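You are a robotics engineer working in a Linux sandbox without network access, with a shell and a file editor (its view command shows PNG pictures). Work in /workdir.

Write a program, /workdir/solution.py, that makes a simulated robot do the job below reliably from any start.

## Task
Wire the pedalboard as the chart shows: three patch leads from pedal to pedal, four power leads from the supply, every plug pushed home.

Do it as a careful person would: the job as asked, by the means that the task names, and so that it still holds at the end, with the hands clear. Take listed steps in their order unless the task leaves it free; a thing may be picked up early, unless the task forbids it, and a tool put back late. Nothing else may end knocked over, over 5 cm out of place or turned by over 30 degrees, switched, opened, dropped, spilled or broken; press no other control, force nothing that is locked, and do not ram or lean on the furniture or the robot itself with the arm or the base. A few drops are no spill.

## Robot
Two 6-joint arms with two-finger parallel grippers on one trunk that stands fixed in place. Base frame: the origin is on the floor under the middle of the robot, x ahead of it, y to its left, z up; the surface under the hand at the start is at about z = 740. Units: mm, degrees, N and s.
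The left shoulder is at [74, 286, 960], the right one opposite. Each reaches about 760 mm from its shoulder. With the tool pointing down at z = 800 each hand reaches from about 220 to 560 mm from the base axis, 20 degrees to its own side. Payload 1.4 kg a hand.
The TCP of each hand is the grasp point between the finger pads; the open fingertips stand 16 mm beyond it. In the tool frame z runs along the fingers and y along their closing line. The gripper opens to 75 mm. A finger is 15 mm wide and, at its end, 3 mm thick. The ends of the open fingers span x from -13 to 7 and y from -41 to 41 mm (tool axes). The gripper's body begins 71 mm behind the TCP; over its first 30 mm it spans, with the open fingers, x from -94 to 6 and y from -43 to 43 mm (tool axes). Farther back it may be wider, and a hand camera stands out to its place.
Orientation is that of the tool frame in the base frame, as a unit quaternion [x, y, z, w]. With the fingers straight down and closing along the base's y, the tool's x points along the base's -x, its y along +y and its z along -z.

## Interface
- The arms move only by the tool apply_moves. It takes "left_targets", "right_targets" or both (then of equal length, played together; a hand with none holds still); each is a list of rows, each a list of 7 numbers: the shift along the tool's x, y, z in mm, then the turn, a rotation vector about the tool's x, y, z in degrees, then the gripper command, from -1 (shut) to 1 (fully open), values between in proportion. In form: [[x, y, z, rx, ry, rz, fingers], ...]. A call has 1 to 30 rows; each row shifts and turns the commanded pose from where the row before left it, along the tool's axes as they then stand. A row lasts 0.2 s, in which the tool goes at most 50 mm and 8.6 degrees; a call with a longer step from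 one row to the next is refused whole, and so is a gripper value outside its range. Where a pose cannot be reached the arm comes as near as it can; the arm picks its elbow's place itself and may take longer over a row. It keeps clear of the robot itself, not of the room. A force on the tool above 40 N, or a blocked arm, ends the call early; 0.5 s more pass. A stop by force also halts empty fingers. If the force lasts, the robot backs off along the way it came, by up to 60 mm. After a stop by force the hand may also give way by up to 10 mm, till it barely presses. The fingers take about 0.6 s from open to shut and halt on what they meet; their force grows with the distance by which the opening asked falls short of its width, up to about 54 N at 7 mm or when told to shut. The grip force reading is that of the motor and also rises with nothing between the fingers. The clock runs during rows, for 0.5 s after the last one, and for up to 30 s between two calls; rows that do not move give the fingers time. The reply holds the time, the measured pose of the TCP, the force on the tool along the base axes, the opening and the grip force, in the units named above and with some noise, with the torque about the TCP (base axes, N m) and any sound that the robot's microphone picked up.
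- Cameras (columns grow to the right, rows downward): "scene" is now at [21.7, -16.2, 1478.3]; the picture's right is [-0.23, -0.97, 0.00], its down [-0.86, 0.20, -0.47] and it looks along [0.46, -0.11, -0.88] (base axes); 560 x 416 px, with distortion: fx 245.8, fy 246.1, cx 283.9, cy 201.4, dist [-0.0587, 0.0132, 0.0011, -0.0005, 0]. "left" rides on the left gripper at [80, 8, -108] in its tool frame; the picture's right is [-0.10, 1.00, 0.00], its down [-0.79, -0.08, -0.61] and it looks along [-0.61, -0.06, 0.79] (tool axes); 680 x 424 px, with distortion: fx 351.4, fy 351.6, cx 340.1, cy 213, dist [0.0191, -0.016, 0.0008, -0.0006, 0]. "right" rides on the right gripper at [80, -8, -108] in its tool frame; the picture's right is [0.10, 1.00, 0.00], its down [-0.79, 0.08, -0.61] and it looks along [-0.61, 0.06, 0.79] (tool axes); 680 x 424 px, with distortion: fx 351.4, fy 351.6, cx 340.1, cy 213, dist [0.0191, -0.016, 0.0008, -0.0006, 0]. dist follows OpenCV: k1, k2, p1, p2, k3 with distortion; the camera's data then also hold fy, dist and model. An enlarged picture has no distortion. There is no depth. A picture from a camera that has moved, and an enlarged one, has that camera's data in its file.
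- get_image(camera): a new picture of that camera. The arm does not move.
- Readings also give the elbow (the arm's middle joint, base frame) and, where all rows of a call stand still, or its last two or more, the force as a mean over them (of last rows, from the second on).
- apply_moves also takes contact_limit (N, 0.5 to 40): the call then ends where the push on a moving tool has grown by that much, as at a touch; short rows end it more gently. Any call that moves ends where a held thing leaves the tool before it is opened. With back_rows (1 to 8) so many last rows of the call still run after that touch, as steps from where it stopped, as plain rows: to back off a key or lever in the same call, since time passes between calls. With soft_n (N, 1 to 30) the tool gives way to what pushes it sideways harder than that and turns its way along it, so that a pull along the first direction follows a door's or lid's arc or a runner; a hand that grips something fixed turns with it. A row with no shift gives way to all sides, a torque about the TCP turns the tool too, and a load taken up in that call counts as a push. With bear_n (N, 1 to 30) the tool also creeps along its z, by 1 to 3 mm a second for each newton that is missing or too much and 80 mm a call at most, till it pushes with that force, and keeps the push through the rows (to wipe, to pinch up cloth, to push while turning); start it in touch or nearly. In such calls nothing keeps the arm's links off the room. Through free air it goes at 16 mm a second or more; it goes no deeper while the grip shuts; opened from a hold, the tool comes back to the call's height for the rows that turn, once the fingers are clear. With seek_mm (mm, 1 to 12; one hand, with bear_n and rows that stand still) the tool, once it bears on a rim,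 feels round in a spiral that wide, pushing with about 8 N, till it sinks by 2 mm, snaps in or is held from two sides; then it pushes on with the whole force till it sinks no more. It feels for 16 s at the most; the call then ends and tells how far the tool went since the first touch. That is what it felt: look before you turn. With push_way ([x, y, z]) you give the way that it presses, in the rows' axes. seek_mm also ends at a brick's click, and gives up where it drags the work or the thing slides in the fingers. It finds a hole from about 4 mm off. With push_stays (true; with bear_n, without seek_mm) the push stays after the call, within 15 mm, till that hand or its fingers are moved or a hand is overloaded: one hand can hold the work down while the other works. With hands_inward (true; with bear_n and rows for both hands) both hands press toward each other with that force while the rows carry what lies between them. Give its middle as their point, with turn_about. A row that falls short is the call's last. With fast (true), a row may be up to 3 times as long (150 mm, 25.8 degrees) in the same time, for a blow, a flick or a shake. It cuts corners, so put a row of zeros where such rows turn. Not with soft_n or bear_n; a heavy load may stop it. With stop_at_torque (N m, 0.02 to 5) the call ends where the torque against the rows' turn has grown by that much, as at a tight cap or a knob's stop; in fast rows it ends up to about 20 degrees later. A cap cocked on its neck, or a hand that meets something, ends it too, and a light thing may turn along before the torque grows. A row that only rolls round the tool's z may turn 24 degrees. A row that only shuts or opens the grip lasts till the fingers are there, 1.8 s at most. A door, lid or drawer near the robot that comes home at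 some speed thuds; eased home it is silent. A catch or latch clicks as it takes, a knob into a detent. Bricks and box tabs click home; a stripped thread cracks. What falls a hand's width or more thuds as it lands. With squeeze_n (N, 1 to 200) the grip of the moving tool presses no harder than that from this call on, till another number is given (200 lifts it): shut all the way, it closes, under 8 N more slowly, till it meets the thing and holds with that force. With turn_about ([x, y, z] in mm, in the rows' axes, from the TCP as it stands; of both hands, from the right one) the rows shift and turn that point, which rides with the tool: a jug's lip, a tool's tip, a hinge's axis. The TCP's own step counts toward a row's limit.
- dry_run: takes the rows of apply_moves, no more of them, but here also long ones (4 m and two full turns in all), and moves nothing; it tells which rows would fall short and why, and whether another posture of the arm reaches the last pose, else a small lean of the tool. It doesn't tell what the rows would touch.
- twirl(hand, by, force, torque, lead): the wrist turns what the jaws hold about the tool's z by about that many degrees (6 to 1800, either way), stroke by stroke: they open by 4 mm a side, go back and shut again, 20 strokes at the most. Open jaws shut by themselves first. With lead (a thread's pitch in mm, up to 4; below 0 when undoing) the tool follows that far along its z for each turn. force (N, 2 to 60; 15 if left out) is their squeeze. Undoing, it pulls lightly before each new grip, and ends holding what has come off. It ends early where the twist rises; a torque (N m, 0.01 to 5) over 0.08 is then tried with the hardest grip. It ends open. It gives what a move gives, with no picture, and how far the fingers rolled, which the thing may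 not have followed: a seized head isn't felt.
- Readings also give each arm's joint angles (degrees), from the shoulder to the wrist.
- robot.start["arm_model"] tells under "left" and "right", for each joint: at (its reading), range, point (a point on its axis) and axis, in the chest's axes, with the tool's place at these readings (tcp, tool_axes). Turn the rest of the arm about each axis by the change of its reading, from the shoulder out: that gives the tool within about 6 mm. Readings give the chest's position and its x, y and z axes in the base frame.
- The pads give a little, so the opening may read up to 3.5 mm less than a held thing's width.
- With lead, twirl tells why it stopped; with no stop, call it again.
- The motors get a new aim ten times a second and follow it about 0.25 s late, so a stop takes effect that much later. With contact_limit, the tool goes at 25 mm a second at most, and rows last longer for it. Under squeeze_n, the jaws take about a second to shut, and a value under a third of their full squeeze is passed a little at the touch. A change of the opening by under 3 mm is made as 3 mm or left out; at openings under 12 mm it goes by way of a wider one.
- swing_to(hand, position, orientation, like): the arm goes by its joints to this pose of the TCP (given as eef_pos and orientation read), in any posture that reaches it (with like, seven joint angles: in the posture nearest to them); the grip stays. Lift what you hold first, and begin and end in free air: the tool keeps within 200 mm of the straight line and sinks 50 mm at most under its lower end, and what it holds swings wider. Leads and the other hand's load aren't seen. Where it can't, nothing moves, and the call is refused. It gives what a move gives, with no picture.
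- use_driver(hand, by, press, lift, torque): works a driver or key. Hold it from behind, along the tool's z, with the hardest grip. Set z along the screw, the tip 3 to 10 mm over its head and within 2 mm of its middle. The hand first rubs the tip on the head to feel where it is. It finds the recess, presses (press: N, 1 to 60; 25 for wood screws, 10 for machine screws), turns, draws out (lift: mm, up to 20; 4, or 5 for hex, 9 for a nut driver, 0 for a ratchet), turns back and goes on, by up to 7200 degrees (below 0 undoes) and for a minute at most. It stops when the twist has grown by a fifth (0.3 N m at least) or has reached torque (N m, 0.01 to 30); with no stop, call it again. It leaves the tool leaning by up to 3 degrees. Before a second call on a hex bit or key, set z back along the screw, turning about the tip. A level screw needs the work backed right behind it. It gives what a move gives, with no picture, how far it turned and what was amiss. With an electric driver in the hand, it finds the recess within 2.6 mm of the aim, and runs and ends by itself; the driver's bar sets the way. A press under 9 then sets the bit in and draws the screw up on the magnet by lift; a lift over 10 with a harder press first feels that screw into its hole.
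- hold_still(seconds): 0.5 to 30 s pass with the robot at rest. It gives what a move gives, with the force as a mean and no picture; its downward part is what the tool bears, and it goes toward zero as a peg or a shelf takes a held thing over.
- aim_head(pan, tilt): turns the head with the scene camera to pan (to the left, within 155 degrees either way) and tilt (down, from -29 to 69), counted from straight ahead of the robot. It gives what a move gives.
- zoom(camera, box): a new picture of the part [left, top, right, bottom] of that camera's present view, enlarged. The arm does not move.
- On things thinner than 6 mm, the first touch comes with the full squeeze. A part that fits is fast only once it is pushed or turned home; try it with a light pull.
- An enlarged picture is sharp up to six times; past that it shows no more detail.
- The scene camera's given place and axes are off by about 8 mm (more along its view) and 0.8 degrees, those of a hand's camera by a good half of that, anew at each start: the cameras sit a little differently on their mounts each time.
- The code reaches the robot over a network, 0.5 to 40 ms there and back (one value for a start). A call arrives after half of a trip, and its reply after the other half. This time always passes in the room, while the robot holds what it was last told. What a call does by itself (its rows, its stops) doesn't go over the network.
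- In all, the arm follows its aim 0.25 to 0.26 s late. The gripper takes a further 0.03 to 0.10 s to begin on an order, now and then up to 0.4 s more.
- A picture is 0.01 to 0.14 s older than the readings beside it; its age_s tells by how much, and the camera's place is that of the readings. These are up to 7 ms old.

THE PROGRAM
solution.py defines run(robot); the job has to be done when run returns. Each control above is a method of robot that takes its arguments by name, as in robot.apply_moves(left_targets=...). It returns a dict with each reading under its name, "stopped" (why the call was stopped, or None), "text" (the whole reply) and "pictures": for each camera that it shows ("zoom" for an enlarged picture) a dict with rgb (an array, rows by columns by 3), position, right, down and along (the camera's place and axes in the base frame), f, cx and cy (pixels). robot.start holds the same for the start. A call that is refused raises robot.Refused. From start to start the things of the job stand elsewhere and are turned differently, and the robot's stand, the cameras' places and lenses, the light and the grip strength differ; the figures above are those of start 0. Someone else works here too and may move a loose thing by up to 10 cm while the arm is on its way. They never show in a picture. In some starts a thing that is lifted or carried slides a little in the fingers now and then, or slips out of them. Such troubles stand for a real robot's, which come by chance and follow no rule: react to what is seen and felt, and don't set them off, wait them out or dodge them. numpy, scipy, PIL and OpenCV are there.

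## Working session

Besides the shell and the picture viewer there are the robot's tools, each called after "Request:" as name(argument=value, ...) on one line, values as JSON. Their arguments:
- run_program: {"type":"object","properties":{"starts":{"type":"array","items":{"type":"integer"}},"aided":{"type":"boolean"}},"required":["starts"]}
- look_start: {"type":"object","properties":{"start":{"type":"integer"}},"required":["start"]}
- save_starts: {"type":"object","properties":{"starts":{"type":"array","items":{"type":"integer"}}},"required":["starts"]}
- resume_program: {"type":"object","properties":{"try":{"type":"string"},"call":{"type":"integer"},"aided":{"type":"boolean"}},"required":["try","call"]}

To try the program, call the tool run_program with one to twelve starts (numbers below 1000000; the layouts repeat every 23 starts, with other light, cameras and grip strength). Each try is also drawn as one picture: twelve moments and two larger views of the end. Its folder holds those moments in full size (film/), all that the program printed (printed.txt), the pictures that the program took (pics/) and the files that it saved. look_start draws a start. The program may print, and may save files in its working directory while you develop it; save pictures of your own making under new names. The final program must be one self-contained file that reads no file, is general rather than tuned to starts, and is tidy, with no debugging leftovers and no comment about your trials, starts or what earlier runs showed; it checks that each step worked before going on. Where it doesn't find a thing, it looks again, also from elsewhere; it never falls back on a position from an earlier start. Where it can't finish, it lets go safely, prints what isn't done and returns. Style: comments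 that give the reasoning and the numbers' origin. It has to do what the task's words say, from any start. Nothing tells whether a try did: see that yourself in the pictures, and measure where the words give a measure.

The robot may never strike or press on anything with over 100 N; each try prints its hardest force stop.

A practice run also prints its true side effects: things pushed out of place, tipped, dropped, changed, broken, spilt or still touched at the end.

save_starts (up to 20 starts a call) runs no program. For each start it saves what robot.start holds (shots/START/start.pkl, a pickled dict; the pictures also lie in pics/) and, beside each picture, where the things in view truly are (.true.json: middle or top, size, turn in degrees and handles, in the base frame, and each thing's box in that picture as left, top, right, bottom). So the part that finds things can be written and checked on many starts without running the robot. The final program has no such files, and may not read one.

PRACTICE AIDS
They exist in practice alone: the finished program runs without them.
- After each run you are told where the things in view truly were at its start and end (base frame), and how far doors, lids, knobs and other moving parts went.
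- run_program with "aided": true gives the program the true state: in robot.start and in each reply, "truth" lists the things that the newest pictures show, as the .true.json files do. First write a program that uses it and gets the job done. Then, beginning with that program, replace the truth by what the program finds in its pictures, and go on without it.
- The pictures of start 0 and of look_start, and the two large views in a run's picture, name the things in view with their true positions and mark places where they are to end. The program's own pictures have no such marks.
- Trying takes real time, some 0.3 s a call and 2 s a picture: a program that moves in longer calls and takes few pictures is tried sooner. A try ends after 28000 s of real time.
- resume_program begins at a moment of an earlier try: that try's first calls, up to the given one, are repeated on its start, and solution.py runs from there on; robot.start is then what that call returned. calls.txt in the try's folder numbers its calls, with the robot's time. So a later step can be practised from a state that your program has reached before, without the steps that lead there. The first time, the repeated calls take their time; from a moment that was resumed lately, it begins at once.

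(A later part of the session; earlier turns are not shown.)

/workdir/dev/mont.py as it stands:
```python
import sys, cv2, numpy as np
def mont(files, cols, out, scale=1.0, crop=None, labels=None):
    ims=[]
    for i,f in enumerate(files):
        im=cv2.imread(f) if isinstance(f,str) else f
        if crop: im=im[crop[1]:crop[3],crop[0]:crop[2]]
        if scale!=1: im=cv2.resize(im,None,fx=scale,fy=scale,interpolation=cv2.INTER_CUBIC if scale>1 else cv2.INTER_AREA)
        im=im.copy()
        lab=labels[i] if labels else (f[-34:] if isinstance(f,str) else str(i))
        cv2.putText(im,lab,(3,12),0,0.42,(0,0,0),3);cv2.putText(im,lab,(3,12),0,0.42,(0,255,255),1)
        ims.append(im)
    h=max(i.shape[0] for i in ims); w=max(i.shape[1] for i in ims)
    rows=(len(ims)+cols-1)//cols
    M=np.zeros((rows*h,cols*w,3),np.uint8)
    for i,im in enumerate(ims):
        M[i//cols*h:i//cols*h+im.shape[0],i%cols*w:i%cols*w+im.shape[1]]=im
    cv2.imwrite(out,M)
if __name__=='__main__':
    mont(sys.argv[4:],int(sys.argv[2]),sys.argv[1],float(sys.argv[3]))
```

```bash
cd /workdir/dev && cat off.py t6.py; grep -v -E "settle|look |step -|tips" ../runs/036_start1/log.txt | cut -c1-170 | sed -n 1,110p
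```

```text
import sys,os; os.environ['OMP_NUM_THREADS']=os.environ['OPENBLAS_NUM_THREADS']='1'
sys.path.insert(0,'/workdir/dev')
import pickle,glob,time,numpy as np,cv2,dbg,main
from main import *
from mont import mont
class Fake:
    Refused=Exception
    def __init__(s,n): s.start=pickle.load(open(f'/workdir/shots/{n}/start.pkl','rb'))
def oldview(v):
    w=View.__new__(View); w.rgb,w.size,w.f,w.centre,w.dist,w.p,w.R=v.rgb,v.size,v.f,v.c,v.dist,v.p,v.R; return w
def oldjob(n):
    b,wide,vs,_=pickle.load(open(glob.glob(f'/workdir/runs/02[01]_start{n}/scene.pkl')[0],'rb'))
    job=Job(Fake(n)); job.board.origin,job.board.axes=b; job.head=oldview(wide); it=iter([oldview(v) for v in vs]*3)
    job.scene=lambda X:next(it)
    return job
def draw(view,kind,p,R,im=None,col=(0,255,0)):
    ends,faces=body_edges(kind); im=view.rgb[...,::-1].copy() if im is None else im
    seen=(np.einsum('ei,efi->ef',(view.p-p)@R-ends[:,0],faces)>0).any(-1)
    for a,b in view.project(p+ends@R.T)[seen]:
        for t in np.linspace(0,1,max(2,int(np.linalg.norm(a-b)/7))):
            x,y=np.round(a+t*(b-a)).astype(int)
            if 0<=x<im.shape[1] and 0<=y<im.shape[0]: im[y:y+2,x:x+2]=col
    return im
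def fits(d,nums=None,out='/workdir/dev/m1.png',cols=5,h=380):
    ims=[];labs=[]
    for f in sorted(glob.glob(f'/workdir/runs/{d}*/d*_fit.pkl')):
        n=int(os.path.basename(f)[1:4])
        if nums and n not in nums: continue
        v,kind,m,A,sp,tu,p,R,s=pickle.load(open(f,'rb'))[:9]; v=dbg.unpack(v)
        im=v.rgb[...,::-1].copy()
        if kind.width<11: im=np.uint8(255*(im/255.)**.7)
        im=draw(v,kind,p,R,im); k=h/max(im.shape[:2]); ims.append(cv2.resize(im,None,fx=k,fy=k,interpolation=cv2.INTER_AREA)); labs.append('%d %.2f'%(n,s))
    mont(ims,cols,out,labels=labs)
from off import *
main.board_shift=lambda v,r:(np.zeros(3),0.)
for n in map(int,sys.argv[1:]):
    job=oldjob(n); t=time.time(); plan,leads=job.survey(); t1=time.time()
    P=Planner(job.arms,plan,leads,job.seated,job.misses); st=P.steps(); print('##',n,round(t1-t,1),round(time.time()-t1,1))
    dbg.step(job,st)
board 0.91 53
== round 1 call 27 t 51.80 real 41.50
slid ([0.2 -0.1 0.0] -0.00)
 lead orange None 2 (([-198.0 -173.0] -102 1.18) ([-156.0 7.0] 76 1.16))
 lead orange None 2 (([-151.0 327.0] 82 1.16) ([-175.0 143.0] -98 1.13))
 lead blue None 2 (([-236.0 152.0] 84 1.18) ([-272.0 -185.0] -96 1.16))
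 lead white None 2 (([-76.0 121.0] -103 1.19) ([-24.0 333.0] 75 1.18))
 lead white None 3 (([-135.0 -61.0] 89 1.20) ([-134.0 -279.0] -90 1.19))
 lead black None 3 (([-53.0 53.0] 82 1.09) ([-91.0 -249.0] -97 1.03))
 lead black None 6 (([-110.0 16.0] -95 1.03) ([-71.0 319.0] 84 0.92))
   <d001>
 step 3.23 orange [-151.4 326.9] 81.55 left (0.00 0.00 30.00 0.00) DRIVE OUT (0 [-186.0 186.2 0.0] 218.00)
    or 5.03 orange [-197.6 -173.5] -102.24 left (0.00 0.00 30.00 0.00) DRIVE OUT (3 [-137.4 161.6 0.0] 218.00)
    or 6.02 orange [-156.2 6.9] 76.21 right (0.00 0.00 30.00 0.00) REVERB IN (3 [-166.2 -150.7 0.0] 142.00)
  no marks left 0
  near (([1.4 6.7] 1.12 1.17))
   <d002>
   <d003>
  hover [2.2 -0.3 -0.4] [-0.6 0.2 -0.4] z -1.37 [-0.3 -0.3 1.1] 2.02
  down [-0.7 -1.5 -1.1] (-0.90 -0.60 3.10)
  grip 11.80 [0.5 -0.4 0.9]
   <d004>
  hold [0.2 -0.2 0.2] [-0.6 0.7 -0.1] 2.15 at [8.7 -0.2 -11.4] 11.80
  target [0.2 0.2 -0.3]
   <d005>
  hold [-1.6 -0.3 0.6] [0.0 0.0 -0.3] 2.21 at [7.1 -0.5 -10.9] 11.80
  mark 49
    F 1.50 [10.2 0.1 0.5] [0.4 -0.8 -0.0] (-0.60 0.40 -2.00)
    F 1.50 [13.3 0.7 -0.1] [0.6 0.2 -0.2] (-5.80 1.10 1.80)
    F 1.50 [13.5 0.9 -0.1] [0.5 0.6 -0.3] (-6.00 0.70 2.30)
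    F 4.50 [14.1 1.1 0.3] [0.4 0.6 -0.2] (-7.40 1.20 -2.10)
    F 7.50 [18.8 1.1 0.2] [0.1 0.1 -0.1] (-3.70 1.00 -1.10)
    F 7.50 [21.0 1.0 -0.0] [0.4 0.4 -0.2] (-6.90 -1.30 2.60)
    F 10.50 [21.6 1.3 0.6] [0.4 0.4 -0.1] (-6.10 -0.40 -0.60)
    F 13.50 [22.1 2.7 0.0] [0.7 0.4 0.2] (-5.20 -0.20 3.40)
  ! (stops so far: 1 stopped in row 7 (right hand): the arm was blocked (hand on something outside); the commanded pose is now the measured one)
    F 1.50 [20.3 -0.6 -0.6] [0.4 0.5 -0.1] (7.00 -0.90 -3.90)
  pushed DRIVE OUT False 13.50 22.06
  short [-5.0 -2.5 6.6 -5.3 -7.4 -1.3] t: 115.4
left_eef_pos: [165.7, 496.5, 1024.0]
left_orientation: [-0.211, 0.949, 0.111, 0.207]
left_force: [0.7, 1.0, -0.8]
left_ft_torque: [0.01, 0.0, 0.0]
left_gripper_width: 22.0
left_gripper_force: 0.1
left_joint angles: [-62.6, -25.5, 0.0, 115.5, 64.5, 80.1, -35.4]
left_elbow: [17.0, 217.1, 1198
MISS the left arm did not get where it was sent
== round 2 call 67 t 117.30 real 118.68
slid ([0.2 -0.1 0.0] -0.00)
  target [0.3 0.1 0.1]
   <d006>
  seat DRIVE OUT [-10.4 0.6 0.1] [-10.3 0.6 0.0] [-0.1 0.6 -0.6] 2.38
  down [0.5 0.7 0.2] (0.50 0.20 0.70)
  grip 12.20 [-1.1 -0.0 -0.5]
    F 1.50 [19.9 1.5 -0.3] [0.3 0.4 -0.0] (-4.80 1.30 1.90)
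    F 4.50 [20.1 2.0 -0.2] [0.4 0.6 0.0] (-10.40 1.70 4.80)
    F 7.50 [20.0 2.3 -0.8] [0.7 1.3 0.1] (-10.00 1.40 4.30)
    F 10.50 [21.0 2.7 -0.3] [0.7 1.0 0.3] (-3.10 0.50 4.60)
    F 13.50 [22.5 2.6 -0.7] [0.8 0.7 0.2] (-7.20 0.90 5.20)
    F 13.50 [25.8 1.5 0.4] [0.5 -0.1 0.3] (-1.90 -0.60 1.10)
    F 13.50 [26.0 2.3 -0.3] [0.6 0.2 0.1] (-8.80 1.00 3.30)
  ! (stops so far: 2 stopped in row 7 (right hand): the arm was blocked (hand on something outside); the commanded pose is now the measured one)
    F 1.50 [24.6 0.7 -0.8] [-0.2 -0.2 -0.1] (5.50 -1.50 0.60)
  pushed DRIVE OUT False 13.50 25.96
  short [-3.1 -2.3 6.6 -5.2 -6.1 0.2] t: 164.0
left_eef_pos: [161.8, 498.7, 1025.5]
left_orientation: [-0.211, 0.947, 0.112, 0.214]
left_force: [0.4, -0.4, 0.4]
left_ft_torque: [0.02, 0.0, 0.03]
left_gripper_width: 22.0
left_gripper_force: 0.1
left_joint angles: [-64.4, -25.9, 0.0, 115.6, 64.5, 78.9, -36.8]
left_elbow: [19.0, 214.0, 119
MISS the left arm did not get where it was sent
== round 3 call 95 t 165.80 real 175.99
slid ([0.2 -0.1 0.0] -0.00)
  target [0.3 0.1 -0.1]
   <d007>
  seat DRIVE OUT [-4.6 0.6 -0.2] [-4.8 0.6 0.0] [-0.4 0.1 -0.4] 2.50
  down [-0.4 -0.5 -0.4] (0.40 -0.50 1.10)
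  grip 11.80 [0.2 0.9 0.3]
    F 1.50 [25.5 1.0 0.0] [0.4 0.6 -0.0] (-5.20 -1.00 1.60)
    F 4.50 [25.4 1.0 -0.1] [0.5 0.6 -0.2] (-6.60 -1.10 4.00)
    F 7.50 [25.6 1.1 -0.3] [0.3 0.7 -0.1] (-7.30 -0.80 4.30)
    F 10.50 [26.2 0.8 -0.0] [0.2 0.5 -0.1] (-4.30 0.00 2.90)
  ! (heard: snap)
    F 13.50 [28.8 0.7 0.0] [0.2 0.1 0.0] (-4.40 -1.60 3.50)
    F 8.10 [28.9 0.9 -0.1] [0.1 0.2 -0.0] (-4.90 -1.40 4.60)
    F 1.50 [29.0 0.7 -0.0] [0.1 0.1 0.1] (-0.20 -0.40 1.90)
  pushed DRIVE OUT True 13.50 28.90
== round 4 call 115 t 193.20 real 204.31
slid ([0.2 -0.1 0.0] -0.01)
 lead orange None 2 (([-198.0 -173.0] -102 1.18) ([-156.0 7.0] 76 1.16))
 lead orange DRIVE OUT 3 (([-184.0 164.0] -151 1.12))
 lead blue None 2 (([-236.0 152.0] 84 1.16) ([-272.0 -185.0] -96 1.15))
 lead white None 2 (([-135.0 -61.0] 89 1.20) ([-134.0 -279.0] -90 1.19))
 lead white None 4 (([-76.0 121.0] -103 1.19) ([-24.0 333.0] 75 1.18))
 lead black None 3 (([-53.0 53.0] 82 1.11) ([-91.0 -249.0] -96 1.02))
 lead black None 10 (([-110.0 16.0] -95 1.03) ([-71.0 319.0] 84 0.91))
   <d008>
 step 1.71 orange [-184.2 163.6] -150.93 left (8.00 0.00 20.00 0.00) PHASE IN 
  no marks left 0
  near (([-9.0 -2.3] -0.66 1.16))
   <d009>
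   <d010>
  hover [4.8 -2.3 2.3] [-0.1 0.6 2.3] z 1.35 [5.6 8.6 -0.7] 1.99
  down [0.6 -1.0 -0.1] (0.60 0.80 4.20)
  grip 12.20 [-0.2 -0.8 -0.1]
   <d011>
```

```bash
cd /workdir/dev && grep -E "^    F|pushed|  !|MISS| step .* (white|black)|holding|hold \[|target" ../runs/036_start1/log.txt | cut -c1-130 | sed -n 60,200p; cat x5.py | head -60
```

```text
  hold [-1.9 0.9 1.0] [-0.4 1.1 0.6] 2.17 at [11.6 -0.4 -12.1] 11.80
    F 1.50 [2.9 0.6 1.8] [0.0 -0.5 0.1] (2.80 0.70 -2.20)
    F 1.50 [5.5 -1.2 0.0] [-0.3 0.1 -0.2] (-1.30 -0.40 -1.20)
    F 1.50 [9.3 -1.0 0.0] [-0.3 0.0 -0.3] (-2.60 -0.10 -2.40)
    F 1.50 [12.4 -1.3 -0.3] [-0.3 0.3 -0.3] (-2.70 -1.00 -2.90)
    F 1.50 [13.2 -1.5 -0.4] [-0.4 0.7 -0.3] (-4.20 -1.10 0.70)
    F 4.50 [14.0 -1.7 -0.1] [-0.2 0.8 -0.3] (-6.10 -0.30 -1.10)
    F 7.50 [21.2 -1.1 -0.2] [-0.2 -0.1 -0.2] (-6.30 -1.80 -0.30)
    F 7.50 [21.3 -1.9 -0.4] [-0.3 0.9 -0.0] (-5.90 0.30 1.80)
    F 10.50 [21.4 -1.6 -0.5] [-0.3 1.1 0.1] (-6.00 -0.10 0.30)
    F 13.50 [25.1 -1.8 -0.6] [-0.4 0.6 0.2] (-9.30 -1.00 0.10)
    F 13.50 [26.1 -2.0 -0.7] [-0.7 0.7 0.1] (-9.30 -2.40 -0.40)
    F 13.50 [28.1 -1.6 -0.1] [-0.8 0.7 0.3] (-2.80 0.10 0.20)
    F 13.50 [30.3 -2.5 -0.6] [-1.3 0.4 0.2] (-8.10 -2.20 1.60)
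    F 13.50 [31.0 -2.6 -0.7] [-1.1 0.7 0.5] (-6.60 -2.10 2.50)
  ! (stops so far: 3 stopped in row 7 (left hand): the arm was blocked (hand on something outside); the commanded pose is now the 
    F 1.50 [30.2 -2.6 -0.9] [-1.0 0.2 0.6] (5.20 1.80 -1.50)
  pushed REVERB IN False 13.50 31.04
MISS the right arm did not get where it was sent
  target [0.5 -1.0 0.2]
    F 1.50 [22.0 -0.9 -0.3] [-0.0 0.7 -0.1] (-9.10 0.00 3.10)
    F 4.50 [21.6 -0.8 -0.4] [0.0 0.8 -0.1] (-8.00 -1.10 2.60)
    F 7.50 [21.7 -1.3 -0.4] [-0.1 0.8 -0.2] (-7.50 -1.50 2.70)
    F 10.50 [21.7 -1.1 -0.5] [-0.2 0.7 -0.4] (-4.80 -0.10 1.70)
    F 13.50 [24.3 -0.8 -0.1] [-0.2 0.3 -0.3] (-3.10 -0.10 4.50)
    F 13.50 [26.9 -1.5 -0.2] [-0.4 0.1 -0.5] (-6.70 -0.70 1.70)
  ! (heard: snap)
    F 13.50 [30.3 -1.0 0.2] [-0.4 -0.0 -0.5] (-2.00 -0.60 1.30)
    F 8.10 [30.3 -0.2 0.1] [-0.3 0.0 -0.2] (-3.40 -0.20 3.10)
    F 1.50 [30.4 -0.4 -0.2] [-0.3 -0.3 -0.2] (-4.10 0.30 2.90)
  pushed REVERB IN True 13.50 30.33
  hold [0.9 -1.2 -1.0] [-1.7 -1.9 0.4] 1.92 at [14.7 -1.2 -10.3] 12.20
  target [0.1 -0.2 0.3]
  hold [1.3 0.7 -0.3] [-1.3 -0.5 0.1] 2.08 at [16.1 -0.5 -10.5] 12.20
    F 1.50 [6.4 1.2 0.3] [0.0 -0.4 0.0] (1.60 1.50 -1.30)
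    F 1.50 [12.9 0.4 -0.3] [-0.1 -0.6 -0.1] (-2.50 -0.80 -1.00)
    F 1.50 [13.8 -0.3 -0.7] [-0.4 0.4 0.1] (-4.70 -1.10 3.20)
    F 4.50 [15.5 -0.0 -0.6] [-0.4 0.2 0.1] (-7.70 -1.70 0.90)
    F 7.50 [22.1 -0.3 0.0] [-0.3 -0.4 0.0] (-4.30 -0.80 -0.10)
    F 7.50 [22.0 -0.4 -0.9] [-0.7 1.0 0.0] (-7.60 -1.20 1.00)
    F 10.50 [22.1 -0.3 -1.2] [-0.5 0.9 0.0] (-9.70 -1.60 3.30)
    F 13.50 [22.2 -0.8 -1.1] [-0.7 0.9 -0.0] (-7.00 0.10 3.50)
    F 14.83 [27.4 -0.2 -0.6] [-0.3 0.4 0.1] (-4.80 -0.30 -0.20)
    F 14.83 [31.4 -0.2 -0.3] [-0.4 -0.0 -0.1] (-2.10 1.10 1.20)
  ! (heard: snap)
    F 14.83 [36.0 -0.9 -0.3] [-0.2 -0.0 0.2] (-0.90 0.10 -2.30)
    F 8.90 [35.9 -0.6 -0.9] [-0.4 0.7 0.2] (-7.10 -2.60 2.20)
    F 1.50 [35.9 0.1 -0.6] [-0.3 0.2 0.1] (2.60 1.10 0.60)
  pushed DELAY OUT True 14.83 35.94
  hold [0.2 0.6 0.5] [-0.8 -1.4 -0.4] 1.31 at [13.5 0.6 -12.3] 12.50
  target [-0.5 1.7 0.4]
  hold [1.1 -0.7 0.2] [0.1 2.2 0.3] 1.33 at [14.6 -0.1 -11.9] 12.50
    F 1.50 [4.5 -1.5 0.1] [0.1 0.0 -0.3] (-2.20 -1.90 -0.40)
    F 1.50 [10.9 -1.9 -0.2] [0.1 -0.2 -0.4] (-2.30 -0.50 -0.10)
    F 1.50 [13.2 -2.0 -0.4] [-0.2 0.5 -0.2] (-3.10 -0.40 -0.80)
    F 4.50 [17.7 -2.4 0.1] [-0.4 0.2 -0.4] (-4.50 -0.60 -0.60)
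    F 4.50 [20.4 -2.8 -0.3] [-0.4 0.3 -0.5] (-7.80 -3.40 0.50)
    F 4.50 [20.4 -2.9 -0.3] [-0.6 0.8 -0.6] (-7.30 -2.10 -0.60)
    F 7.50 [21.3 -2.7 -0.5] [-0.6 0.6 -0.5] (-3.50 -1.40 -0.10)
    F 10.50 [22.4 -2.4 -0.1] [-0.7 0.8 -0.1] (-4.80 -2.30 -2.20)
    F 13.50 [23.0 -2.3 -0.3] [-0.6 0.7 -0.3] (-6.50 -1.50 1.00)
  ! (heard: snap)
    F 16.50 [34.9 -2.9 2.6] [-0.5 -1.6 -0.6] (-2.90 -0.90 1.00)
    F 9.90 [35.0 -3.5 0.7] [-1.3 0.3 -0.4] (-6.50 -2.20 1.30)
    F 1.50 [34.7 -2.4 0.3] [-0.6 0.2 -0.1] (-3.10 -1.40 -1.40)
  pushed DELAY IN True 16.50 35.02
  hold [1.5 -0.9 0.3] [-2.5 -3.3 1.0] 1.94 at [10.7 -0.9 -11.8] 12.20
  target [0.3 0.1 0.4]
  hold [-1.9 0.8 0.8] [0.4 2.8 0.0] 2.03 at [8.8 -0.0 -11.1] 12.20
    F 1.50 [6.4 0.3 -0.4] [0.1 -0.1 -0.2] (-2.10 -2.20 -1.30)
    F 1.50 [12.1 0.5 -0.4] [0.4 -0.1 -0.3] (-2.70 -2.30 -1.70)
    F 1.50 [12.4 0.1 -0.7] [-0.2 0.7 0.0] (-5.00 -2.90 -0.20)
    F 4.50 [13.9 -0.4 -0.6] [-0.5 0.8 -0.0] (-0.50 3.40 0.10)
    F 7.50 [19.3 0.2 -0.3] [-0.3 0.1 -0.1] (-1.20 0.90 0.70)
    F 7.50 [20.6 -0.6 -0.7] [-0.8 0.8 0.2] (-2.90 1.80 2.10)
    F 10.50 [20.9 -0.5 -0.9] [-0.7 0.7 0.2] (-1.50 3.50 0.70)
    F 13.50 [22.0 -0.5 -0.9] [-0.7 0.7 0.2] (-6.60 -2.90 0.40)
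    F 16.50 [25.6 -0.2 -0.0] [-0.4 0.3 0.1] (0.30 4.20 -0.70)
    F 16.50 [28.7 -0.5 -0.9] [-0.3 0.4 0.3] (-8.60 -6.70 -1.20)
  ! (heard: snap)
    F 16.50 [31.2 -0.0 -0.9] [-0.7 0.6 0.3] (-5.40 -3.80 0.10)
    F 9.90 [31.2 -0.0 -1.2] [-0.4 0.2 0.2] (-8.10 -7.00 1.10)
    F 1.50 [31.4 0.1 -0.8] [-0.1 -0.1 0.2] (-3.60 -4.30 0.10)
  pushed PHASE OUT True 16.50 31.21
 step 2.82 black [-104.8 -245.2] -98.25 right (0.00 0.00 30.00 0.00) REVERB 9V (5 [-96.0 4.4 0.0] 73.49)
  hold [1.2 0.6 -0.0] [-0.1 -1.8 0.1] 2.13 at [11.2 0.6 -13.0] 9.10
  target [0.2 -0.2 -0.1]
  hold [1.9 -0.7 -0.9] [0.4 -0.2 0.3] 2.06 at [13.1 -0.2 -13.8] 9.10
    F 1.50 [4.0 0.9 0.1] [0.1 0.2 0.2] (-5.20 -0.60 0.80)
    F 1.50 [3.9 0.9 -0.5] [0.1 1.4 0.2] (-8.20 -1.50 1.20)
    F 4.50 [4.3 0.3 -0.0] [-0.0 1.3 0.0] (-3.70 -1.00 1.00)
    F 7.50 [5.8 0.1 0.4] [-0.1 0.9 -0.0] (-3.40 0.10 0.40)
    F 10.50 [6.1 0.7 0.3] [-0.0 0.9 -0.0] (-0.10 0.40 0.40)
    F 12.70 [6.7 0.0 0.2] [-0.2 0.9 -0.2] (-1.20 0.20 0.90)
  ! (stops so far: 4 stopped in row 7 (left hand): the arm was blocked (hand on something outside); the commanded pose is now the 
    F 1.50 [5.5 0.7 -0.7] [-0.2 0.9 -0.1] (3.70 0.50 1.10)
  pushed REVERB 9V False 12.70 6.69
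MISS the left arm did not get where it was sent
  target [0.4 -0.7 0.4]
    F 1.50 [5.5 0.2 0.1] [0.1 0.5 -0.2] (-4.90 -0.80 2.20)
    F 4.50 [5.3 0.2 -0.1] [0.1 0.5 -0.2] (-7.30 -1.40 2.80)
    F 7.50 [5.5 -0.1 0.1] [0.1 0.9 -0.4] (-4.30 -1.10 3.90)
    F 10.50 [5.8 0.4 0.3] [-0.1 0.9 -0.3] (-1.30 -0.80 2.40)
    F 12.70 [5.6 0.3 -0.1] [-0.1 1.1 -0.4] (-8.40 -1.70 1.50)
  ! (stops so far: 5 stopped in row 7 (left hand): the arm was blocked (hand on something outside); the commanded pose is now the 
    F 1.50 [4.2 -0.0 -0.9] [-0.1 0.4 -0.4] (2.20 0.60 0.20)
  pushed REVERB 9V False 12.70 5.57
MISS the left arm did not get where it was sent
  target [0.4 0.2 0.0]
    F 1.50 [4.8 -0.5 0.5] [-0.1 0.6 -0.0] (-0.90 -1.30 0.10)
    F 4.50 [4.8 -0.2 0.5] [-0.0 0.7 0.0] (-6.80 -1.40 0.20)
    F 7.50 [4.8 -0.1 0.0] [0.0 1.0 0.0] (-7.10 0.00 0.80)
    F 10.50 [4.7 -0.1 0.4] [-0.0 1.0 0.0] (1.70 0.10 -2.30)
    F 12.70 [4.8 -0.3 0.3] [-0.0 1.0 -0.0] (-4.50 0.00 0.20)
  ! (stops so far: 6 stopped in row 7 (left hand): the arm was blocked (hand on something outside); the commanded pose is now the 
    F 1.50 [3.7 -0.2 -0.6] [0.0 0.4 -0.0] (5.90 1.70 0.90)
  pushed REVERB 9V False 12.70 4.81
MISS the left arm did not get where it was sent
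  target [0.5 -0.5 0.4]
    F 1.50 [5.3 -0.2 0.2] [0.1 0.2 -0.1] (-3.30 -0.50 -1.80)
    F 4.50 [5.0 -0.1 0.5] [0.1 0.4 -0.0] (-6.30 -1.30 -1.40)
    F 7.50 [5.0 0.4 -0.0] [0.1 1.1 -0.0] (-7.00 -0.50 1.00)
    F 10.50 [4.8 0.4 -0.0] [0.1 1.0 0.0] (-1.80 0.10 -2.20)
    F 12.70 [5.7 0.4 0.2] [0.1 0.5 -0.0] (-0.40 0.90 -2.80)
  ! (stops so far: 7 stopped in row 7 (left hand): the arm was blocked (hand on something outside); the commanded pose is now the 
    F 1.50 [4.9 0.3 -0.8] [0.1 0.3 -0.0] (5.10 0.40 -0.30)
  pushed REVERB 9V False 12.70 5.72
MISS the left arm did not get where it was sent
 step 0.08 black [-80.1 4.7] 75.08 right (0.00 0.00 30.00 0.00) supply 4 
MISS it no longer lies where it was seen
 step 4.06 black [-80.5 5.1] 75.02 right (0.00 0.00 30.00 0.00) supply 4 
MISS it no longer lies where it was seen
 step 6.56 black [-80.5 5.1] 74.81 left (-16.00 0.00 30.00 0.00) supply 4 
  hold [0.5 0.1 -0.4] [-1.2 0.8 -0.4] 2.40 at [9.6 0.1 -13.8] 9.50
  target [-0.0 -1.1 0.8]
  hold [-2.6 -0.6 0.7] [-1.9 0.7 -0.0] 2.25 at [7.0 -0.5 -13.2] 9.50
    F 1.50 [3.7 0.8 0.0] [0.2 -0.1 -0.1] (-1.40 -0.80 0.00)
    F 1.50 [4.0 1.4 -0.2] [0.7 0.4 -0.5] (-3.80 1.40 0.40)
    F 4.50 [4.7 2.0 0.3] [0.6 0.7 -0.4] (-2.90 -2.80 -2.00)
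    F 7.50 [6.0 1.8 -0.4] [0.6 0.4 -0.5] (-9.10 4.40 1.10)
    F 10.50 [6.6 1.6 -0.8] [0.6 0.3 -0.5] (-4.10 0.10 1.10)
import numpy as np, pickle, dbg, cv2
from main import *
def short(r): return ' | '.join(l for l in r['text'].split('\n') if l and not l.startswith(('left','right','t:','chest','head')))[:400]
def run(robot):
    dbg.ON=True; dbg.F=open('log.txt','w')
    job,dbg.CALLS[0]=pickle.load(open('/workdir/runs/036_start0/ck027.pkl','rb')); dbg.attach(job,dbg.Rec(robot))
    arm=job.arms[0]; n=[0]
    def snap(point):
        v=job.scene(point+corners((-60,60),(-80,80),(0,60))); n[0]+=1; cv2.imwrite('s%d.png'%n[0],v.rgb[...,::-1])
    for mode in ('built','own'):
        point=np.array([25,-20.,TOP])
        R = posture(bearing(point - arm.model(arm.q)[2][0]), np.arange(10., 60, 5))
        p = point - R @ [5, 0, 16]
        q, margin = arm.solve(p + 60 * EZ, R)
        i = np.argmax((margin > 8) & (q[:, 2] > 35)); print('tilt',10+5*i,'q',arm.solve(p[i],R[i])[0], 'elbows',arm.solve(p,R)[0][:,2])
        p,R=p[i],R[i]
        arm.width = 0
        arm.go((p + 60 * EZ, R), (p + 8 * EZ, R), swing=True)
        arm.settle(p,R,1,2); print('touch',arm.pose()[0]-p,arm.reply['left_force']); snap(point)
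        if mode=='built':
            r=job.robot.apply_moves(left_targets=[[0,0,0,0,0,0,-1]]*20,bear_n=20,push_stays=True,push_way=list(map(float,np.array([-.2,0,-1])@R)))
            arm.read(r); print('built',arm.pose()[0]-p,rotv(arm.pose()[1]@R.T)/RAD,r['left_force'],short(r)); snap(point)
            r=job.robot.hold_still(seconds=2); arm.read(r); print('still',arm.pose()[0]-p,r['left_force'],short(r))
            o=job.arms[1]; o.send([o.aim+1,o.aim]); r=o.reply; arm.read(r); print('other',arm.pose()[0]-p,r['left_force'],short(r))
            r=job.robot.apply_moves(left_targets=[[*map(float,np.array([0,0,15.])@R),0,0,0,-1]]*4); arm.read(r); print('up',arm.pose()[0]-p,rotv(arm.pose()[1]@R.T)/RAD,r['left_force'],short(r))
            arm.regain()
        else:
            for F in (6,12,18,24):
                f=np.array([-.25,0,-1])
                qs=[arm.pressing(p,R,point,k*f) for k in [F/2]+[F]*6+[F/2,2]]
                print(F,'aim off',arm.chain(qs[1])[0]-arm.reading[0],qs[1]-arm.q,'margin',arm.margin(qs[1]),'rows',len(arm.rows(qs)[0]))
                try: arm.send(qs)
                except Miss as e: print('MISS',e)
                print('   ',arm.pose(True)[0]-p,rotv(arm.pose(True)[1]@R.T)/RAD,arm.reply['left_force'],short(arm.reply)); snap(point)
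            for F in (4,6,8,12):
                try: arm.send([arm.pressing(p,R,point,F*f)])
                except Miss as e: print('MISS',e)
                print('  last',F,arm.commanded[0]-arm.reading[0],arm.pose(True)[0]-p,arm.reply['left_force'],short(arm.reply))
    print(board_shift([job.scene(corners((-310, 16), ys, (TABLE, TOP))) for ys in ((-420, 12), (-12, 420))],8))
```

```bash
cd /workdir/runs && grep -E -B1 -A1 "^    F (19|2[0-9]|3[0-9])" 03[0-6]*/log.txt | cut -c1-200 | head -90; grep -h "pushed" 03[0-6]*/log.txt | awk '{print $2,$3,$4,$5,$6}' | sort | uniq | column -c 200
```

```text
036_start0/log.txt-  ! (heard: snap)
036_start0/log.txt:    F 19.50 [21.4 -0.4 2.6] [0.2 -2.5 0.1] (0.80 5.50 -4.80)
036_start0/log.txt-    F 11.70 [21.1 -1.1 1.1] [-0.9 0.5 0.5] (-7.50 4.00 2.00)
--
036_start1/log.txt-  ! (heard: snap)
036_start1/log.txt:    F 19.50 [11.2 1.7 -0.6] [1.0 -0.4 -0.4] (-4.90 2.30 1.20)
036_start1/log.txt-    F 11.70 [11.4 2.4 -0.6] [1.4 -0.1 -0.4] (-9.70 5.80 -0.20)
--
036_start1/log.txt-    F 16.50 [7.8 -1.9 0.5] [-0.5 1.0 -0.1] (-0.80 1.40 1.90)
036_start1/log.txt:    F 19.50 [7.8 -2.1 -0.5] [-0.4 0.8 -0.1] (-6.20 -2.00 3.20)
036_start1/log.txt:    F 22.50 [57.6 15.7 7.6] [6.1 -9.7 -2.4] (7.70 3.70 -9.20)
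036_start1/log.txt-    F 1.50 [60.2 12.3 3.6] [3.0 -2.1 -1.6] (-6.00 -0.60 -2.20)bash: column: command not found
```

```bash
cd /workdir/runs && grep "pushed" 03[0-6]*/log.txt | awk '{printf "%s %s %s %s %s %s | ", substr($1,1,10),$3,$4,$5,$6,$7}'; echo; cat 037*/printed.txt | cut -c1-260 | head -40
```

```text
031_start0 PHASE IN True 13.50 30.65 | 031_start0 DRIVE OUT True 16.00 31.46 | 031_start0 REVERB IN False 16.00 35.19 | 031_start1 DRIVE OUT False 16.00 40.83 | 031_start1 DRIVE OUT True 13.00 29.83 | 036_start0 DRIVE OUT True 13.50 31.41 | 036_start0 PHASE IN True 13.50 35.97 | 036_start0 REVERB IN False 13.50 23.03 | 036_start0 REVERB IN False 13.50 19.44 | 036_start0 REVERB IN False 13.50 18.62 | 036_start0 REVERB IN False 13.50 19.16 | 036_start0 DELAY OUT False 14.83 23.19 | 036_start0 DELAY OUT False 14.83 19.43 | 036_start0 DELAY OUT False 14.83 18.73 | 036_start0 DELAY OUT False 14.83 18.95 | 036_start0 DELAY IN True 17.21 31.71 | 036_start0 PHASE OUT True 13.50 31.71 | 036_start0 REVERB 9V False 12.70 8.46 | 036_start0 REVERB 9V True 12.70 10.57 | 036_start0 supply 4 True 19.50 21.12 | 036_start0 supply 2 True 16.50 8.96 | 036_start0 PHASE 9V True 15.93 13.48 | 036_start1 DRIVE OUT False 13.50 22.06 | 036_start1 DRIVE OUT False 13.50 25.96 | 036_start1 DRIVE OUT True 13.50 28.90 | 036_start1 PHASE IN True 17.83 34.36 | 036_start1 REVERB IN False 13.50 31.04 | 036_start1 REVERB IN True 13.50 30.33 | 036_start1 DELAY OUT True 14.83 35.94 | 036_start1 DELAY IN True 16.50 35.02 | 036_start1 PHASE OUT True 16.50 31.21 | 036_start1 REVERB 9V False 12.70 6.69 | 036_start1 REVERB 9V False 12.70 5.57 | 036_start1 REVERB 9V False 12.70 4.81 | 036_start1 REVERB 9V False 12.70 5.72 | 036_start1 supply 4 True 19.50 11.40 | 036_start1 DRIVE 9V False 12.70 8.73 | 036_start1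 DRIVE 9V False 12.70 6.34 | 036_start1 DRIVE 9V False 12.70 6.68 | 036_start1 DRIVE 9V False 12.70 6.86 | 036_start1 supply 1 False 22.50 57.63 | 036_start1 supply 1 True 10.50 9.66 | 036_start1 DELAY 9V False 7.50 -2.14 | 036_start1 DELAY 9V False 7.50 1.95 | 036_start1 DELAY 9V False 7.50 2.86 | 036_start1 DELAY 9V False 7.50 2.38 | 036_start1 DELAY 9V False 7.50 2.06 | 036_start1 DELAY 9V False 15.93 4.17 | 036_start1 DELAY 9V False 7.50 3.46 | 036_start1 DELAY 9V False 7.50 3.35 | 036_start1 DELAY 9V False 15.93 5.15 | 036_start1 supply 3 False 7.50 -1.46 | 036_start1 supply 3 False 7.50 1.95 | 036_start1 supply 3 False 7.50 1.49 | 036_start1 supply 3 False 7.50 2.00 | 036_start1 supply 3 False 7.50 1.44 | 036_start1 supply 3 False 7.50 1.47 | 036_start1 supply 3 False 7.50 2.37 | 036_start1 supply 3 False 7.50 -0.79 | 
tilt 45 q [41.2 65.2 50.7 21.8 89.3  4.7] elbows [25.  25.  25.  25.  25.  25.  30.8 50.7 62.6 71.6]
touch [ 0.6 -0.4  2.3] [-2.3, 2.8, 1.2]
built [ 15.4 -38.3   4.7] [-11.  -10.8   0. ] [1.6, -0.3, 0.6] stops so far: 1 | stopped in row 20 (left hand): the arm was blocked (hand on something outside); the commanded pose is now the measured one
still [ 14.6 -37.4   2.9] [-0.5, 0.0, -0.3] stops so far: 1
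other [ 14.5 -37.4   2.7] [-0.6, 0.7, 0.5] stops so far: 1
up [  5.4 -28.3  52.9] [-9.8 -9.8 -0.1] [2.2, -1.5, 0.0] stops so far: 1
tilt 45 q [41.2 65.2 50.7 21.8 89.3  4.7] elbows [25.  25.  25.  25.  25.  25.  30.8 50.7 62.6 71.6]
touch [ 0.9 -0.6  2.3] [-1.1, 1.0, 2.2]
6 aim off [-40.   22.5 -55.6] [ 0.6  3.1  1.7  7.1 -1.2  0.2] margin 49.9638413131249 rows 9
    [-0.5 -0.1  2.5] [-0.2 -0.2 -0.1] [4.3, -3.3, 3.2] stops so far: 1
12 aim off [ -79.9   49.4 -100. ] [ 0.9  6.3  3.1 13.6 -2.4  0.6] margin 47.12812500823267 rows 11
    [-1.3 -0.9  2.2] [-0.3  0.2 -0.2] [-5.8, 4.1, 3.3] stops so far: 1
18 aim off [-125.3   78.5 -133.5] [ 1.6  8.8  5.5 19.9 -3.3  0.7] margin 44.28249979168987 rows 15
    [-1.4 -1.1  2.4] [-0.5 -0.  -0.4] [1.5, -1.7, 1.5] stops so far: 1
24 aim off [-171.1  109.8 -157.6] [ 2.1 12.   6.6 27.4 -4.4  1.2] margin 39.39627117447472 rows 17
MISS stopped in row 9 (left hand): the arm was blocked (hand on something outside); the commanded pose is now the measured one
    [ 1.5 -1.2  1.1] [-0.4 -0.7 -0.1] [-5.6, 5.0, 2.4] stops so far: 2 | stopped in row 9 (left hand): the arm was blocked (hand on something outside); the commanded pose is now the measured one
  last 4 [-22.6  13.3 -38.3] [-1.5  1.7  1.8] [4.9, -2.8, 4.9] stops so far: 2
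  last 6 [-35.7  20.4 -54.4] [-2.   1.8  1.1] [6.0, -4.9, 7.0] stops so far: 2
MISS stopped in row 1 (left hand): the arm was blocked (hand on something outside); the commanded pose is now the measured one
  last 8 [0. 0. 0.] [ 1.7 -1.4  5.5] [1.6, -1.1, 1.1] stops so far: 3 | stopped in row 1 (left hand): the arm was blocked (hand on something outside); the commanded pose is now the measured one
MISS stopped in row 3 (left hand): the arm was blocked (hand on something outside); the commanded pose is now the measured one
  last 12 [0. 0. 0.] [0.8 0.3 4. ] [0.8, -0.7, 0.0] stops so far: 4 | stopped in row 3 (left hand): the arm was blocked (hand on something outside); the commanded pose is now the measured one
(array([ 0.1, -0.1,  0. ]), 0.011661516269375857)
```

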